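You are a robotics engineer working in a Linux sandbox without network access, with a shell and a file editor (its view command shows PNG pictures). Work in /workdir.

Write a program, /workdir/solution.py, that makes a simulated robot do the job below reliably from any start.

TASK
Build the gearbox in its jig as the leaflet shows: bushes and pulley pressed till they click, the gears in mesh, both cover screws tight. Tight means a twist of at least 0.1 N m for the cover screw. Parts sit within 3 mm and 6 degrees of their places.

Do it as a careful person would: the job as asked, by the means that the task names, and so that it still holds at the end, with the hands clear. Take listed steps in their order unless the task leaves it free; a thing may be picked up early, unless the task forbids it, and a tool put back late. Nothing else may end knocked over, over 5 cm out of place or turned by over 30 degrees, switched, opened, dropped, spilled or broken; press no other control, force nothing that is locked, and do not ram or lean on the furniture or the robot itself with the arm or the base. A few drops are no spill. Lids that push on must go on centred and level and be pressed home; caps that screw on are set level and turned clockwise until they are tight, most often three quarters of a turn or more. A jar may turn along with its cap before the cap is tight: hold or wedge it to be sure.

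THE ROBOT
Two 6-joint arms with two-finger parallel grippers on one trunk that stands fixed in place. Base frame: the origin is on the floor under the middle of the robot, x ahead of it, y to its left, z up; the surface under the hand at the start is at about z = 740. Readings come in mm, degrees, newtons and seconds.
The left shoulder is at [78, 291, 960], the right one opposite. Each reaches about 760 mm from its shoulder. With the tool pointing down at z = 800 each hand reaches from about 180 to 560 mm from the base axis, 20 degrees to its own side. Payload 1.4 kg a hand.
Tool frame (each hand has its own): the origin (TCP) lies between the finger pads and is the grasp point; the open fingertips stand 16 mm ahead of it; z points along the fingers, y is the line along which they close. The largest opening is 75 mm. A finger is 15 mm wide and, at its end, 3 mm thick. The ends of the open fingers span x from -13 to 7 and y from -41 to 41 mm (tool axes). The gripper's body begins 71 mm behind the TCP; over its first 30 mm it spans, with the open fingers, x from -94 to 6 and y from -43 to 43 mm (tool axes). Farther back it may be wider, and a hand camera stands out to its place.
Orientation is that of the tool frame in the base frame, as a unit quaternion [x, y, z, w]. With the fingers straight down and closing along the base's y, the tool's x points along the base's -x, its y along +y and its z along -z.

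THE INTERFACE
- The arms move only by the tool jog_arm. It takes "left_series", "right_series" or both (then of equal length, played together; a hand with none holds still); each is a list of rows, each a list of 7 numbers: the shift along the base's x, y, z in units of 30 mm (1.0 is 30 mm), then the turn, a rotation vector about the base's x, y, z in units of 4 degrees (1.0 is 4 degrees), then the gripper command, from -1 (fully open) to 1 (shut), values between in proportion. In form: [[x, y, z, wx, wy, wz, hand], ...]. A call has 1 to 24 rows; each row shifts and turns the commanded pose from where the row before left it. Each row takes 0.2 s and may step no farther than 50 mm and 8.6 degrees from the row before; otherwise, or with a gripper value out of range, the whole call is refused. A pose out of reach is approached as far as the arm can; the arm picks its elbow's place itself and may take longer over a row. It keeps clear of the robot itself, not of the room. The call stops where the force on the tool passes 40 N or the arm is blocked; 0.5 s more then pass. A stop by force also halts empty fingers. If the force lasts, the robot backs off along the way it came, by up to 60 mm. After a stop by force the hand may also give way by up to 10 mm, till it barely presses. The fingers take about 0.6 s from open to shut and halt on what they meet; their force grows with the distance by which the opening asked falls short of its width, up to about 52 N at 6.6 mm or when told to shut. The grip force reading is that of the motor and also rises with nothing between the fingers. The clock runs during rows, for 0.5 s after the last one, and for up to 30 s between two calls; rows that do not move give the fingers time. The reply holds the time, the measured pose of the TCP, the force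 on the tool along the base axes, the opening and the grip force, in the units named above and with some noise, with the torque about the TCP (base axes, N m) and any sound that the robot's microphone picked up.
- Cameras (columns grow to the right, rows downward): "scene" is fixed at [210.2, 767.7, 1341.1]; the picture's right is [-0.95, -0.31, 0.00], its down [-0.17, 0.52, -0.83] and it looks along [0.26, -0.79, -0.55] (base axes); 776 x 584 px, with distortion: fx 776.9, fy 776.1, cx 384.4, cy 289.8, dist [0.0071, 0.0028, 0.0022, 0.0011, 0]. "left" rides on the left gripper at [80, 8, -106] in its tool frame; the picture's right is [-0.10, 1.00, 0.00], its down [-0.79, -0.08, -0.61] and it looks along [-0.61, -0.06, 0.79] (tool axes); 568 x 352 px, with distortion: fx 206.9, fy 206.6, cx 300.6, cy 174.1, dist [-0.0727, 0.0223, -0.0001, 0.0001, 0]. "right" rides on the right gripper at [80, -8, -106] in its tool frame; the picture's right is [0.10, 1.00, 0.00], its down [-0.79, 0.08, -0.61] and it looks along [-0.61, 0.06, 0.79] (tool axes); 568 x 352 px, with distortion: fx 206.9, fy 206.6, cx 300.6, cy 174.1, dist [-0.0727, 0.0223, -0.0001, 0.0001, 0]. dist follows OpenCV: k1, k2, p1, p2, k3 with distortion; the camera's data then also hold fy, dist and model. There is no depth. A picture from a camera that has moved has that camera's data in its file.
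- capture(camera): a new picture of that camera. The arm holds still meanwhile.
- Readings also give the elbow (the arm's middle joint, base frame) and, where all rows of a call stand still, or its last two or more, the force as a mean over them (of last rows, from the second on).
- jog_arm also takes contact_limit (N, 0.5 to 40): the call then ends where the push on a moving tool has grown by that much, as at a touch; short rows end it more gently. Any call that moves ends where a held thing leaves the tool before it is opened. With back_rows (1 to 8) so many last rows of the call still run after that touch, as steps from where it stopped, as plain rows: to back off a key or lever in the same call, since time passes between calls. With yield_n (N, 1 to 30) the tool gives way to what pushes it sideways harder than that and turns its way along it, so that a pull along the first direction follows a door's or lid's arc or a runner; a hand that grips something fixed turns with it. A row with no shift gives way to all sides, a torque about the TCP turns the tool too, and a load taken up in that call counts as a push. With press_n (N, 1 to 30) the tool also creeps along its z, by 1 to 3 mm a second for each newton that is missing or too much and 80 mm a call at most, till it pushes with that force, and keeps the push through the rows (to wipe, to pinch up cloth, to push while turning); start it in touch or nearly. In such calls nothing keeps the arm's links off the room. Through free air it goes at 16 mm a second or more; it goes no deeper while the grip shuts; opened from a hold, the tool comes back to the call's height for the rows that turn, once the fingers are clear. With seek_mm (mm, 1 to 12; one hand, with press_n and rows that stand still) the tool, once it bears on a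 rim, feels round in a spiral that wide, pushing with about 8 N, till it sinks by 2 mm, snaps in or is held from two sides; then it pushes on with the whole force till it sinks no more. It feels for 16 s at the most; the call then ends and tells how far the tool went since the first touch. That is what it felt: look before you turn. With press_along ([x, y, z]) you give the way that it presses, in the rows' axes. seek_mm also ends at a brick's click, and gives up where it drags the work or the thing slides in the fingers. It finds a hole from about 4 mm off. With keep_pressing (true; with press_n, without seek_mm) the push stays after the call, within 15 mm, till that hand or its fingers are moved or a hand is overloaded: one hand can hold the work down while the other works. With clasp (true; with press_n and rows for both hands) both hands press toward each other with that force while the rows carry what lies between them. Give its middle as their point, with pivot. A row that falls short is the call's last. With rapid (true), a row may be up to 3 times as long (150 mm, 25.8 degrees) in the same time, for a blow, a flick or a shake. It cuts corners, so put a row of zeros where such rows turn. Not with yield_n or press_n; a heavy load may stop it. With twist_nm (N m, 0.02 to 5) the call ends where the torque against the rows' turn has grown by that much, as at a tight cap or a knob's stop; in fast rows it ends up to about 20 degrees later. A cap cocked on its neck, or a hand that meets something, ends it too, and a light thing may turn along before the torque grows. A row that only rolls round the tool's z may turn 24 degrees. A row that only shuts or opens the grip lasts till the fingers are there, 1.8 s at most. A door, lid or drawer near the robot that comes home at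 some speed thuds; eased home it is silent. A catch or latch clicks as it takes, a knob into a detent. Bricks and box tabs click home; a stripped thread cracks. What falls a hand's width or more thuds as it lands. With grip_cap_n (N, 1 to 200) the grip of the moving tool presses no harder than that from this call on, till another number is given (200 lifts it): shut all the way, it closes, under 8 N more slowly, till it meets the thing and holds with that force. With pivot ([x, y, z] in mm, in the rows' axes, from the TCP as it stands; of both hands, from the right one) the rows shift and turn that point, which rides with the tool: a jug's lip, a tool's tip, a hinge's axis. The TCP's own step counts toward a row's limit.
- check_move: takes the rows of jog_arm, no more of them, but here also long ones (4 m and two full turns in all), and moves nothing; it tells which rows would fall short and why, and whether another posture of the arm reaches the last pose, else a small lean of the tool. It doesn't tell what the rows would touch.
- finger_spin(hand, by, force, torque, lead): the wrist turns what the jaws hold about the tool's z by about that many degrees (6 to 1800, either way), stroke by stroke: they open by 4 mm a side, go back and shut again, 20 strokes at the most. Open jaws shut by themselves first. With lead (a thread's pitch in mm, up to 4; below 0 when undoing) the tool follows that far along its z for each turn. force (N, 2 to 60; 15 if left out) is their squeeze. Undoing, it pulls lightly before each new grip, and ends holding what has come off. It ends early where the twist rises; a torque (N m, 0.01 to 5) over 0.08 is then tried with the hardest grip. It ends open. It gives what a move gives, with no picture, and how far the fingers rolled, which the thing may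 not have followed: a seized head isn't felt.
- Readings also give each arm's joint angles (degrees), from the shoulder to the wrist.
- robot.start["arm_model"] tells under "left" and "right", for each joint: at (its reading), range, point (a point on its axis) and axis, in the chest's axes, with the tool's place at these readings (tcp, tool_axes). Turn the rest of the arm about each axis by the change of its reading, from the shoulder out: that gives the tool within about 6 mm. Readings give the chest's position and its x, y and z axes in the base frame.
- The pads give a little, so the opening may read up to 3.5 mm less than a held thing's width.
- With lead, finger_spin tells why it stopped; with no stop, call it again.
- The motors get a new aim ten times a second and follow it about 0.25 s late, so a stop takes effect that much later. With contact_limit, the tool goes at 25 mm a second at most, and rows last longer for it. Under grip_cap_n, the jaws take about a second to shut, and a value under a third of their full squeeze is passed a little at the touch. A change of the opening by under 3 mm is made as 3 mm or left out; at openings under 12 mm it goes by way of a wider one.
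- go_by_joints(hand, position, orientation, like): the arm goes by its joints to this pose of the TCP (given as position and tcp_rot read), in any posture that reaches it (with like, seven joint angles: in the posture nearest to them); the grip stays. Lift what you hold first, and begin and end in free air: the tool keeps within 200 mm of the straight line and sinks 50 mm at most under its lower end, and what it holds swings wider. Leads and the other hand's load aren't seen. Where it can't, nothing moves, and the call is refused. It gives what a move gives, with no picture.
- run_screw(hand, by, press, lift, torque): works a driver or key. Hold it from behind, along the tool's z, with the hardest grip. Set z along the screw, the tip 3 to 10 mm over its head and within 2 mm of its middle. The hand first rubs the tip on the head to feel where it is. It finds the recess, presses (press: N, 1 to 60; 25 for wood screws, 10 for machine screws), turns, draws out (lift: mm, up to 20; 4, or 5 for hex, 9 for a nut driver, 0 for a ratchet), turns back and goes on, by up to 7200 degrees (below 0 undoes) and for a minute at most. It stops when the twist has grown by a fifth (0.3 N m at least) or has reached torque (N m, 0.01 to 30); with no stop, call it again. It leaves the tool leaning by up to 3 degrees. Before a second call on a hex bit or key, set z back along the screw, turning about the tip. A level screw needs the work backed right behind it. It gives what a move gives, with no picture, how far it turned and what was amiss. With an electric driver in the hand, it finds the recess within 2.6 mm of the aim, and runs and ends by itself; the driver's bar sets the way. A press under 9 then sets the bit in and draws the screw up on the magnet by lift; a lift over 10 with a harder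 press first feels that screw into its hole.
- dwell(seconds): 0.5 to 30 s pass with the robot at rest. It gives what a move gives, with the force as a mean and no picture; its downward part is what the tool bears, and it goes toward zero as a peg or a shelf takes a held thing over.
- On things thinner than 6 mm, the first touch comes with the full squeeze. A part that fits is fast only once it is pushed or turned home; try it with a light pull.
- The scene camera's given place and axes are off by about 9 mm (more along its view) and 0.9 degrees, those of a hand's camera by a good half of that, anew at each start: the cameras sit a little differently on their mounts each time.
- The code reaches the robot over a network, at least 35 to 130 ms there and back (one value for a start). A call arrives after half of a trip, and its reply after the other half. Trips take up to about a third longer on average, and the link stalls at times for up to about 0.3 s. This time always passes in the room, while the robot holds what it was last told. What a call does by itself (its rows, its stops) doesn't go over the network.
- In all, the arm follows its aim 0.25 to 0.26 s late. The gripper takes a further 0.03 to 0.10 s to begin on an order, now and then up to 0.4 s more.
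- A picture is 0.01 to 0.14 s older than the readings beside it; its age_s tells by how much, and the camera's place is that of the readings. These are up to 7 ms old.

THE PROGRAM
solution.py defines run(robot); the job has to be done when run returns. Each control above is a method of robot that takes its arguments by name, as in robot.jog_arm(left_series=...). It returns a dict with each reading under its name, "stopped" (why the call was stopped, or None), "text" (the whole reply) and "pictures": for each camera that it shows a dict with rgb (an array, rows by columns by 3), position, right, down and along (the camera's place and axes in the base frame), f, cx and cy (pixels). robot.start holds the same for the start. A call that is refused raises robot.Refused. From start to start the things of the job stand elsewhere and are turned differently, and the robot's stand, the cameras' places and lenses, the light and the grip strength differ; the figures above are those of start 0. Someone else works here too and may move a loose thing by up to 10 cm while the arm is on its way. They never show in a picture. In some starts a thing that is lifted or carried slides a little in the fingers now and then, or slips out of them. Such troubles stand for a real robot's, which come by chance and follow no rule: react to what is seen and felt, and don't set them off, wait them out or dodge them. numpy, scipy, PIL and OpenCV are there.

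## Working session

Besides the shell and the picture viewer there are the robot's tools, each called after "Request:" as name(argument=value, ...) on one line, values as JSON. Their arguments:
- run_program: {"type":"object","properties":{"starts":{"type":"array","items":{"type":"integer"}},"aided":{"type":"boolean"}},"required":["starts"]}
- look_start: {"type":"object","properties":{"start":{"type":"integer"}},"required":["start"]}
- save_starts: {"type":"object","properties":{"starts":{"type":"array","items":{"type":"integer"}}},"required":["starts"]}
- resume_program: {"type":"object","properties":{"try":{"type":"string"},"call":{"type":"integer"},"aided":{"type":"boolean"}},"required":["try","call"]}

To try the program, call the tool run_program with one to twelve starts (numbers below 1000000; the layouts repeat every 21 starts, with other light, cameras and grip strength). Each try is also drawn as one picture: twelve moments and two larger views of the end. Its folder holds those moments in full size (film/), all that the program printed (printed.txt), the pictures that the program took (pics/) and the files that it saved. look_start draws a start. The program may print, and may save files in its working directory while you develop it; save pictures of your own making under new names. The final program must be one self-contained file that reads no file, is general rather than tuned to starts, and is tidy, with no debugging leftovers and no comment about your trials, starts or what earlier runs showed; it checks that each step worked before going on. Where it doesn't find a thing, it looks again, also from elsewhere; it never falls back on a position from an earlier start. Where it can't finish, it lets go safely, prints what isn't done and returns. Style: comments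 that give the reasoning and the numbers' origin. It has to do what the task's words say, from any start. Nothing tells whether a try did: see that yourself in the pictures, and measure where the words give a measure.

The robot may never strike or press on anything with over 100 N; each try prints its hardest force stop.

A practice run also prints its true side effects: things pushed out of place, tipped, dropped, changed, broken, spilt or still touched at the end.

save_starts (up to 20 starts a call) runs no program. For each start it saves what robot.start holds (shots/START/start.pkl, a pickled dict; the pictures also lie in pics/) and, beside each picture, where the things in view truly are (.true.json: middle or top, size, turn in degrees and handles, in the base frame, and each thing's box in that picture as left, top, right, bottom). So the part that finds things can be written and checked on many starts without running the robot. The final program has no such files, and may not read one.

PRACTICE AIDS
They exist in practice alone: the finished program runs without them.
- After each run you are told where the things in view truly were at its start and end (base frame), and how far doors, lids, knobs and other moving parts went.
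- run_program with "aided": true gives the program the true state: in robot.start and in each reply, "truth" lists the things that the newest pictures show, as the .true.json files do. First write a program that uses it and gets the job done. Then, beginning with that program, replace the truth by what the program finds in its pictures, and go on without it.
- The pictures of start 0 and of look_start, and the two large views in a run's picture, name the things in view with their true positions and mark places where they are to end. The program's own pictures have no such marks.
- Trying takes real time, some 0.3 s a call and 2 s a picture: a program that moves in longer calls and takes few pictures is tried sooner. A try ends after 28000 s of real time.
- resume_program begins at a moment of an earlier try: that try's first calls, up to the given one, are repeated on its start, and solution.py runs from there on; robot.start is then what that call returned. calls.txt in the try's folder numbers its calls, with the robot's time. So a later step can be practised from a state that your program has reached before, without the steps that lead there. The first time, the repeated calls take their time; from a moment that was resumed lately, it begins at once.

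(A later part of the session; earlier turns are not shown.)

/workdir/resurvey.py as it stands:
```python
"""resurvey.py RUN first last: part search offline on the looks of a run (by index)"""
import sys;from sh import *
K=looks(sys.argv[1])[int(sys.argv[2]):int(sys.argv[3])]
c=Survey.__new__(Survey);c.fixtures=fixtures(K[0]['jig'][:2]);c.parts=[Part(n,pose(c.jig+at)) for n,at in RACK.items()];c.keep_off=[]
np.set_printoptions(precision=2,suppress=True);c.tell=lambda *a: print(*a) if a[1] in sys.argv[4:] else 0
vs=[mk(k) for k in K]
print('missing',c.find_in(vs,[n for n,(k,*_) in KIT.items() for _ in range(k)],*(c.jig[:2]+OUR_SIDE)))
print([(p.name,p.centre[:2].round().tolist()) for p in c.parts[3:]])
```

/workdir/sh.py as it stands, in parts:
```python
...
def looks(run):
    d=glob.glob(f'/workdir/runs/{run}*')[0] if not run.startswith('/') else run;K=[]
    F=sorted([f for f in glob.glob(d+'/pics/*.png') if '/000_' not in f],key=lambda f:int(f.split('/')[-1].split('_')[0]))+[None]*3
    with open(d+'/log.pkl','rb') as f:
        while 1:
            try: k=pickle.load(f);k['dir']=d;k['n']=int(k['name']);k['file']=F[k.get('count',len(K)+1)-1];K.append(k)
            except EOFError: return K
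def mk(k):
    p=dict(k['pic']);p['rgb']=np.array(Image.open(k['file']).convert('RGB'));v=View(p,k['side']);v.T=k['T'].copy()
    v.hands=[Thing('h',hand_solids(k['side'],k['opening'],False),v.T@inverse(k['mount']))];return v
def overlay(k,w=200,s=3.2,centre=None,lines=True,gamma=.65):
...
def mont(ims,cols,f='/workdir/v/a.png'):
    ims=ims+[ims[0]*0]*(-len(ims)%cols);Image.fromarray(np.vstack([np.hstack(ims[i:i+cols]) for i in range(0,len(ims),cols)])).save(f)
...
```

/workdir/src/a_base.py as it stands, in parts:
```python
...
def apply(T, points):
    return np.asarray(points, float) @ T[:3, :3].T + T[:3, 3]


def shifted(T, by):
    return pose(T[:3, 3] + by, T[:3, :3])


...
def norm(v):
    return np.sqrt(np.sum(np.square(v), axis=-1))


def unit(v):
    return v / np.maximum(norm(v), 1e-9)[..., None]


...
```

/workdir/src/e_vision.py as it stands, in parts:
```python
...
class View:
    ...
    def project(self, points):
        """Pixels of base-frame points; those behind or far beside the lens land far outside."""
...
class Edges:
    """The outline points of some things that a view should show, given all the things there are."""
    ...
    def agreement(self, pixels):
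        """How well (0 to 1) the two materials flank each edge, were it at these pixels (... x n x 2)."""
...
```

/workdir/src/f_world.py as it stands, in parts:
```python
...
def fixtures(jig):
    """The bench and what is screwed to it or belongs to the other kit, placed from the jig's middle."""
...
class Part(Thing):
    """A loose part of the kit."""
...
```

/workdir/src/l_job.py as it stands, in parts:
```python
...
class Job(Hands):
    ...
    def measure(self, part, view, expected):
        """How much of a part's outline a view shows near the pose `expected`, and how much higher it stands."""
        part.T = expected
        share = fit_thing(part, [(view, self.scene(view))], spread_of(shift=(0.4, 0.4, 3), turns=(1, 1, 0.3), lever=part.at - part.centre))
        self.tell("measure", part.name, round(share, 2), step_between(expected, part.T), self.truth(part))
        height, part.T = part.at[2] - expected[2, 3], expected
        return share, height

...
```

View /workdir/v/a.png

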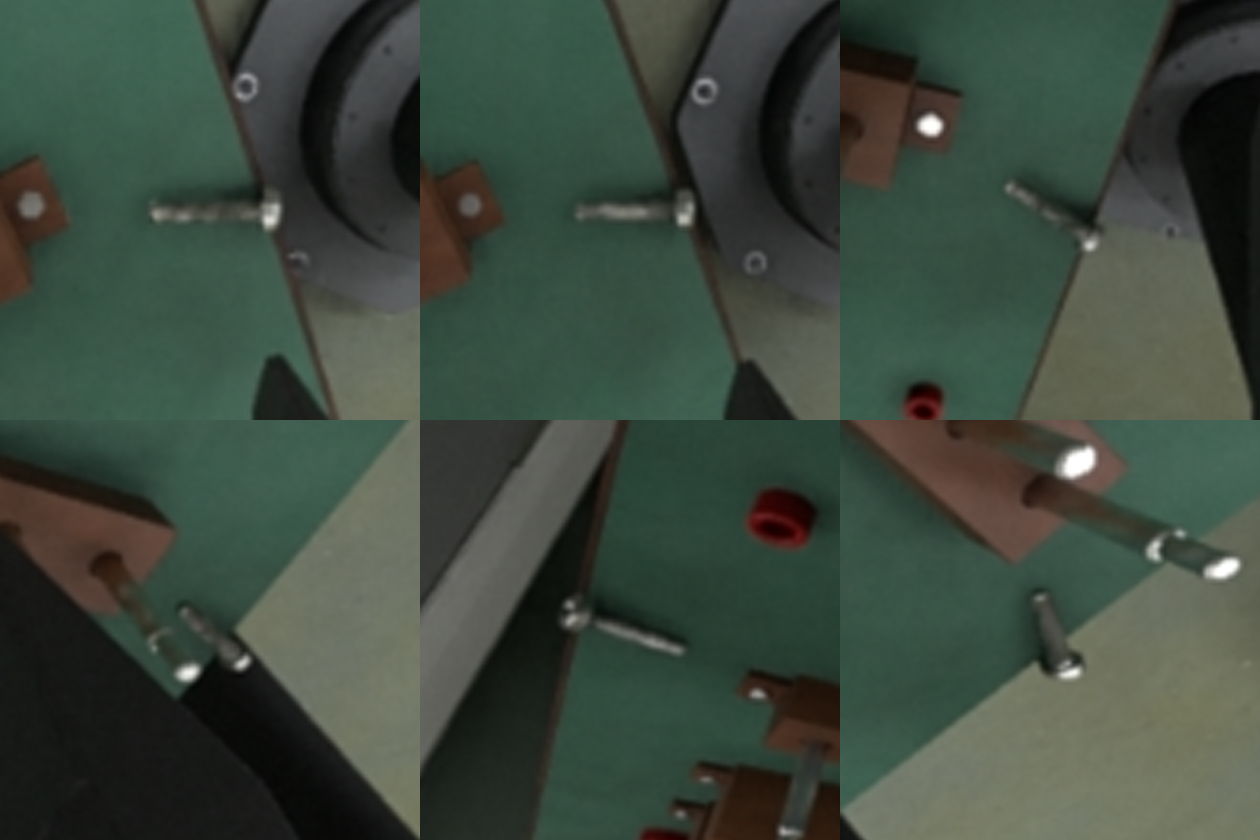

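```bash
cd /workdir; sed -i 's/OUR_SIDE = np.array(\[(-240, -312), (175, 318)\])     # from the jig: between the bench.s edges,/OUR_SIDE = np.array([(-233, -312), (175, 311)])     # from the jig: just inside the bench'"'"'s edges,/' src/i_survey.py; grep -n "^OUR_SIDE" src/i_survey.py; python resurvey.py 031_start13 0 24 screw | cut -c1-120 | head -8; sed -n 210,231p src/e_vision.py; grep -n -A14 "===== stepped" runs/031_start8/log.txt | cut -c1-175 | head -24; cat sh2.py | head -3; python - <<'EOF'
from sh import *
ims=[]
for r,names in (('031_start8',['stepped shaft']),('031_start0',['stepped shaft','short shaft','black shaft']),('031_start1',['stepped shaft','black shaft'])):
    K=looks(r)
    for n in names:
        ks=[k for k in K if k['held']==n]
        for k in ks[1:3]:
            p=[T for nm,T in k['parts'] if nm==n][0];ims.append(overlay(k,150,2.2,centre=apply(p,(0,0,25))))
mont(ims,4)
EOF
```

```text
10:OUR_SIDE = np.array([(-233, -312), (175, 311)])     # from the jig: just inside the bench's edges, the leaflet and the other kit
candidate screw [ 589.49 -252.28  743.5 ] 2.02 3 [0.69 0.42]
candidate screw [ 319.45 -229.85  743.5 ] 1.55 3 [0.79 0.6 ]
candidate screw [ 357.36 -356.89  743.5 ] 0.53 3 [0.21 0.1 ]
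candidate screw [ 506.54 -358.04  743.5 ] 0.42 3 [0.06 0.03]
missing ['pinion']
[('case', [386.0, 141.0]), ('cover', [509.0, 159.0]), ('blue gear', [411.0, -118.0]), ('cream gear', [422.0, 11.0]), ('p
def disc(radius):
    """Level shifts of up to `radius` mm, about a pixel apart."""
    steps = np.linspace(-radius, radius, 2 * int(np.ceil(radius / 0.8)) + 1)
    return np.array([(x, y, 0) for x in steps for y in steps if np.hypot(x, y) <= 1.05 * radius])


def seek_thing(thing, sightings, shifts, turns=(0,), axis=UP):
    """Move a thing by that of the shifts, and that of the turns about `axis`, at which its outline
    is best flanked by the right colours."""
    start, middle, best = thing.T, apply(thing.T, thing.middle), -np.inf
    for angle in turns:
        thing.T = pose(middle, turn(angle * axis)) @ shifted(start, -middle)
        score = -1e-3 * norm(shifts)
        for view, scene in sightings:
            edges = Edges(view, [thing], scene, 1.5 if thing.reach < 40 else 5)
            if len(edges) > 3:
                score += edges.agreement(edges.pixels + np.einsum("nij,kj->kni", view.slopes(edges.points), shifts)).sum(1)
        if score.max() > best:
            best, found = score.max(), shifted(thing.T, shifts[score.argmax()])
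    thing.T = found


102:===== stepped shaft r y10 p20 at[ 330. -251.  793.] room13.5 least0.3 -> r y30 p20 at[490. -20. 801.] room16.4 least0.4 #207 t290 cpu18
103-back out [0. 0. 8. 0. 0. 0.]
104-entry [ 0.  0. 16.  0.  0.  0.]
105-at grasp [ 1.   0.5  0.5 -0.2 -0.1 -0. ]
106-opening 6.5 8.0
107-in hand stepped shaft 0.54 [ 0.1  0.4 -0.  -0.2  0.1  0.1] 6.5 true [ 331. -260.  791.] tilt 2 yaw -95.0 | err [-1.3 -1.   9.4] lean 0.2
108-in hand stepped shaft 0.47 [ 0.5  0.3  0.3 -0.1  0.1  0.1] 6.5 true [487. -26. 803.] tilt 2 yaw -75.0 | err [ 0.2 -0.6  9.2] lean 0.2
109-slid? 0.46 [ -5.    0.7   9.6  -0.4 -15.8   0.1]
110-in hand stepped shaft 0.61 [ 0.3  0.3  0.1 -0.2  0.1  0.1] 6.5 true [488. -25. 796.] tilt 1 yaw -75.0 | err [ 0.  -0.   9.2] lean 0.3
111-hover [ 0.6 -3.4 -5.3 -0.4  0.1 -0.2]
112-try 0 [-0.3 -0.2] [-0.9  2.8 22.1]
113-  pushed [-1.   2.7 21.8] [-2.1 -0.4 10.8]
114-  pushed [-1.2  2.8 21.4] [-0.9 -1.2 11.9]
115-try 1 [-1.4 -0.8] [ 0.2  2.6 21.7]
116-  pushed [ 0.1  2.5 21.7] [-1.5  0.4 12.3]
--
145:===== stepped shaft r y-9 p20 at[ 330. -250.  793.] room13.5 least0.4 -> r y30 p20 at[490. -20. 801.] room16.4 least0.4 #286 t404 cpu20
146-entry [ 0.  0. 16.  0.  0.  0.]
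147-at grasp [ 0.5 -2.7 -0.3 -1.  -0.1 -0.1]
148-opening 0.0 8.0
149-LOST the stepped shaft is not between the fingers #299 t418 cpu20
150-back out [ 0.  23.5  4.7  0.   0.   0. ]
151-back out [0. 0. 8. 0. 0. 0.]
152-look right 0 146 [0. 0. 0. 0. 0. 0.] True 85
"""sh2.py RUN:call ... [-w W] [-c cols] [-l 0/1]"""
import sys; from sh import *
a=sys.argv[1:];o={'-w':200,'-c':2,'-l':1}
```

View /workdir/v/a.png

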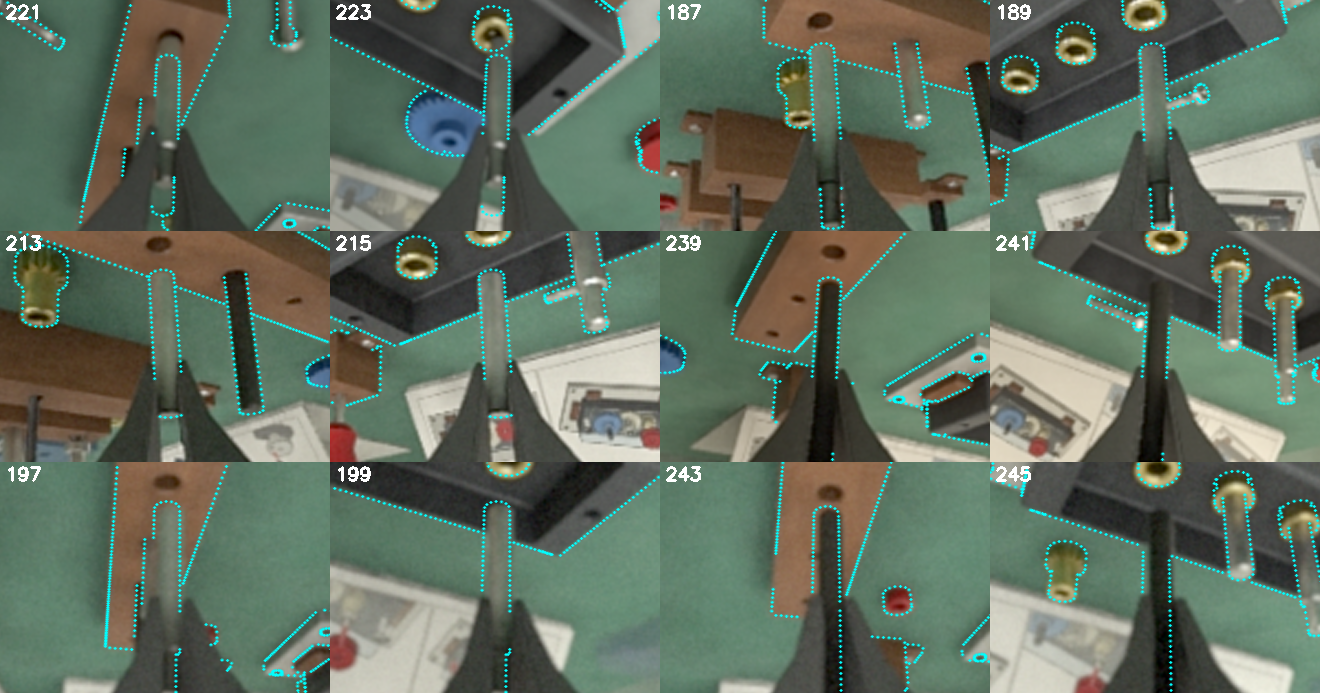

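```bash
cd /workdir; cat > t_slide.py <<'EOF'
from sh import *
np.set_printoptions(linewidth=220,precision=2,suppress=True)
for s in (8,0,1,3,5,10,14,19):
    K=looks('031_start%d'%s if s!=1 else '/workdir/runs/031_start1');seen={}
    for k in K:
        n=k['held']
        if not n or 'shaft' not in n: continue
        seen[n]=seen.get(n,0)+1
        if not 2<=seen[n]<=3: continue
        v=mk(k);parts=[Part(a,T) for a,T in k['parts']];p=[q for q in parts if q.name==n][0];scene=parts+list(fixtures(k['jig'][:2]).values())+v.hands
        T0=p.T;sh=np.arange(-2,15.1,1);tot=[];end=[]
        for d in sh:
            p.T=shifted(T0,-d*UP);e=Edges(v,[p],scene,1.0);a=e.agreement(e.pixels)
            ax=unit(v.project(e.points+UP)-e.pixels);w=np.sum(ax*e.normals,1)**2
            f,wt=e.measure(2);ok=(norm(f-e.pixels)<1)*wt
            tot.append((ok*w).sum()/max(w.sum(),5));end.append((a*w).sum()/max(w.sum(),5))
        tot,end=np.array(tot),np.array(end);c=(tot+end)/2
        print(s,n[:5],k['n'],'best %d  %.2f at0 %.2f | '%(sh[c.argmax()],c.max(),c[1:4].max()),(c*10).round().astype(int))
EOF
OMP_NUM_THREADS=1 python t_slide.py
```

```text
8 stepp 221 best 9  0.70 at0 0.13 |  [1 1 1 1 2 2 2 2 2 4 5 7 4 3 2 1 1 1]
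8 stepp 223 best 9  0.55 at0 0.40 |  [3 3 3 4 3 2 2 2 2 3 4 5 4 3 3 1 2 2]
0 stepp 187 best -1  0.43 at0 0.43 |  [4 4 4 1 1 1 1 1 2 2 1 1 1 1 1 1 2 2]
0 stepp 189 best -1  0.32 at0 0.32 |  [3 3 3 1 0 1 1 1 2 2 1 2 3 2 1 1 1 2]
0 short 213 best -1  0.54 at0 0.54 |  [4 5 3 1 1 1 1 2 2 3 2 2 2 1 1 2 1 1]
0 short 215 best -1  0.64 at0 0.64 |  [5 6 4 1 1 2 1 2 2 3 2 2 3 2 1 2 1 1]
0 black 239 best -2  0.32 at0 0.32 |  [3 3 3 3 1 0 0 0 0 0 0 0 0 0 0 1 0 0]
0 black 241 best 0  0.82 at0 0.82 |  [1 2 8 5 3 0 0 0 0 0 0 1 2 2 2 0 0 0]
1 stepp 196 best -1  0.65 at0 0.65 |  [2 6 4 2 1 1 1 1 1 1 0 0 0 0 1 0 1 1]
1 stepp 198 best -1  0.46 at0 0.46 |  [3 5 3 1 1 1 1 1 1 1 1 1 1 1 1 1 1 1]
1 short 222 best -1  0.71 at0 0.71 |  [5 7 7 1 1 0 0 1 1 1 0 0 0 0 0 0 1 1]
1 short 224 best -1  0.60 at0 0.60 |  [6 6 3 2 1 1 1 1 1 1 1 2 2 2 3 2 2 2]
1 black 249 best -1  0.54 at0 0.54 |  [5 5 3 2 1 0 0 0 0 0 0 0 0 0 1 1 0 0]
1 black 251 best 0  0.80 at0 0.80 |  [1 3 8 5 2 0 0 0 0 0 0 0 2 3 2 1 0 0]
3 stepp 207 best 15  0.59 at0 0.55 |  [3 5 5 4 1 1 1 1 1 1 1 1 1 2 2 2 4 6]
3 stepp 209 best -2  0.45 at0 0.43 |  [5 4 3 3 1 1 1 2 2 2 2 2 2 2 2 1 1 3]
3 short 234 best 0  0.67 at0 0.67 |  [5 6 7 2 1 2 3 2 1 1 2 2 2 2 3 3 1 1]
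3 short 236 best -1  0.56 at0 0.56 |  [5 6 6 3 1 1 2 3 2 2 2 2 2 2 2 1 2 2]
3 black 257 best -2  0.57 at0 0.39 |  [6 4 2 2 2 1 0 0 0 0 0 0 1 1 0 0 0 0]
3 black 259 best 1  0.68 at0 0.68 |  [2 2 5 7 3 1 0 0 1 2 1 0 1 1 0 0 0 0]
5 stepp 196 best -1  0.57 at0 0.57 |  [4 6 4 2 1 1 1 1 2 1 1 1 1 1 1 1 2 2]
5 stepp 198 best 0  0.44 at0 0.44 |  [3 4 4 1 1 1 1 2 2 1 1 1 1 1 1 1 1 3]
5 short 221 best -1  0.71 at0 0.71 |  [6 7 7 3 1 0 1 1 1 1 1 1 1 1 1 1 1 1]
5 short 223 best -2  0.58 at0 0.48 |  [6 5 2 2 1 2 1 1 1 2 3 3 2 2 3 2 2 1]
5 black 246 best -2  0.42 at0 0.33 |  [4 3 2 1 0 0 0 0 0 0 0 1 1 1 1 1 0 0]
5 black 248 best 0  0.68 at0 0.68 |  [1 3 7 6 2 1 3 3 2 0 0 0 0 0 0 0 0 0]
10 stepp 197 best -2  0.52 at0 0.39 |  [5 4 3 2 2 1 2 2 2 1 1 1 1 1 1 2 1 2]
10 stepp 199 best -2  0.37 at0 0.36 |  [4 4 2 1 1 1 1 1 1 1 1 1 1 2 1 1 1 1]
10 short 221 best -1  0.52 at0 0.52 |  [5 5 4 2 2 2 2 2 1 1 1 1 1 1 1 1 1 1]
10 short 223 best -2  0.39 at0 0.31 |  [4 3 3 2 1 1 2 2 2 1 1 1 2 2 1 1 1 1]
10 black 243 best 0  0.38 at0 0.38 |  [2 3 4 3 2 1 0 0 0 0 0 1 1 0 0 0 0 0]
10 black 245 best 1  0.57 at0 0.57 |  [1 1 4 6 3 1 0 0 0 0 2 3 2 0 0 0 0 0]
14 stepp 212 best 0  0.45 at0 0.45 |  [4 4 5 2 1 1 2 2 1 1 1 1 1 1 1 1 4 2]
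14 stepp 214 best -2  0.40 at0 0.39 |  [4 4 3 1 1 1 2 1 2 2 1 1 1 1 1 1 1 2]
14 short 239 best 0  0.56 at0 0.56 |  [4 5 6 4 1 2 3 2 1 1 1 1 1 1 1 2 2 2]
14 short 241 best -2  0.39 at0 0.37 |  [4 4 4 2 1 1 1 2 3 2 2 2 3 1 1 1 1 1]
14 black 266 best -2  0.49 at0 0.41 |  [5 4 4 2 1 0 0 0 0 0 0 0 0 1 1 0 0 0]
14 black 268 best 0  0.64 at0 0.64 |  [1 1 6 6 3 1 2 3 3 2 1 0 0 0 0 0 0 0]
19 stepp 213 best -2  0.69 at0 0.61 |  [7 6 3 2 1 1 2 2 1 1 1 1 1 1 2 2 2 3]
19 stepp 215 best -1  0.43 at0 0.43 |  [4 4 3 1 1 1 2 2 2 2 2 2 2 2 2 2 2 3]
19 short 240 best -1  0.65 at0 0.65 |  [5 7 4 3 1 1 2 2 1 1 2 2 2 2 4 4 5 5]
19 short 242 best -1  0.55 at0 0.55 |  [4 5 5 2 1 1 2 1 2 2 3 2 2 2 2 2 3 2]
19 black 263 best 0  0.44 at0 0.44 |  [4 4 4 2 1 0 0 0 0 0 0 0 0 1 1 1 0 0]
19 black 265 best 1  0.63 at0 0.63 |  [1 1 6 6 3 0 0 1 2 2 1 0 0 0 0 0 0 0]
```

```bash
cd /workdir; grep -B12 -A6 "LOST the screw slipped" runs/032_start14/log.txt | cut -c1-190; echo; grep -B8 -A6 "left the tool" runs/031_start3/log.txt | head -18 | cut -c1-190; grep -c "" runs/032_start14/calls.txt; sed -n '117,120p' runs/032_start14/calls.txt | cut -c1-260
```

```text
down 0 -0.2 [-2.1  1.7  1.1]
measure cover 0.8 [ 0.6  0.6  0.2 -0.3  0.1 -0.1] true [ 541. -110.  787.] tilt 0 yaw -90.0 | err [-0.4  0.6  0.7] lean 0.3
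===== screw r y25 p25 at[594. -96. 758.] room5.6 least1.6 -> r y29 p25 at[320.  83. 758.] room6.3 least0.2 #102 t160 cpu26
back out [0. 0. 8. 0. 0. 0.]
locate screw 0.76 [-0.4 -0.3  0.   0.  -0.  -1.4] 376
hidden screw
hidden screw
at grasp [ 0.9 -0.1  0.2  0.   0.  -0.1]
opening 9.6 9.6
in hand screw 0.44 [ 0.1 -0.1  0.1 -0.  -0.  -0. ] 9.6 true [606. -94. 767.] tilt 84 yaw -157.0 | err [ 1.  -0.5 -0.1] lean 84.8
slid? 0.42 [-1.9 -0.1 -3.6  0.  14.  -0. ]
  !! 118 stopped in row 5 (right hand): the held thing left the tool; the commanded pose is now the measured one
LOST the screw slipped out of the fingers #118 t200 cpu27
back out [-11.8  20.4   4.7   0.    0.    0. ]
found again screw [531.8 -37.7 740. ] true [627. -37. 744.] tilt 84 yaw -10.0 | err [ 1.2 -0.  -0.3] lean 85.0
FAILED no hand can bring the screw to its place
FAILED no hand can bring the screw to its place
FAILED no hand can bring the screw to its place
FAILED no hand can bring the screw to its place

down 0 1.0 [-3.   1.4  3.6]
measure blue gear 0.72 [-0.3 -0.2  1.  -0.4 -0.1  0. ] true [540.  58. 784.] tilt 0 yaw 27.0 | err [-0.4  0.4  0.5] lean 0.4
===== cover l y17 p25 at[479. 291. 762.] room11.1 least0.2 -> l y-90 p25 at[548.  92. 798.] room11.1 least0.9 #368 t548 cpu33
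entry [ 0.  0. 16.  0.  0.  0.]
locate cover 0.93 [-0.2 -0.3  0.1 -0.  -0.  -0.2] 222
locate cover 0.93 [ 0.   0.1 -0.1  0.   0.1 -0.1] 232
at grasp [ 0.8  0.5 -0.3 -0.1 -0.  -0.1]
opening 58.7 59.0
  !! 378 stopped in row 6 (left hand): the held thing left the tool; the commanded pose is now the measured one
LOST the cover slipped out of the fingers #378 t563 cpu33
back out [ 0.  0. 32.  0.  0.  0.]
found again cover [486.5 291.8 740. ] true [476. 293. 751.] tilt 0 yaw -163.0 | err [-0.8 -0.7  0.5] lean 0.0
===== cover l y17 p25 at[479. 290. 762.] room11.1 least0.2 -> l y-90 p25 at[548.  92. 798.] room11.1 least0.9 #384 t571 cpu34
entry [ 0.  0. 16.  0.  0.  0.]
locate cover 0.91 [ 0.3  0.2  0.1 -0.   0.  -0.2] 230
--
stroke [-0.1  0.4 -0.2] 9.0 [45.7 10.8]
measure screw 0.57 [-0.   0.   0.6 -0.1  0.   0. ] true [540. 155. 786.] tilt 0 yaw -33.0 | err [-0.  0.  1.] lean 0.1
128
117 198.4 s capture
118 200.4 s jog_arm
119 200.5 s capture
120 202.7 s jog_arm
```

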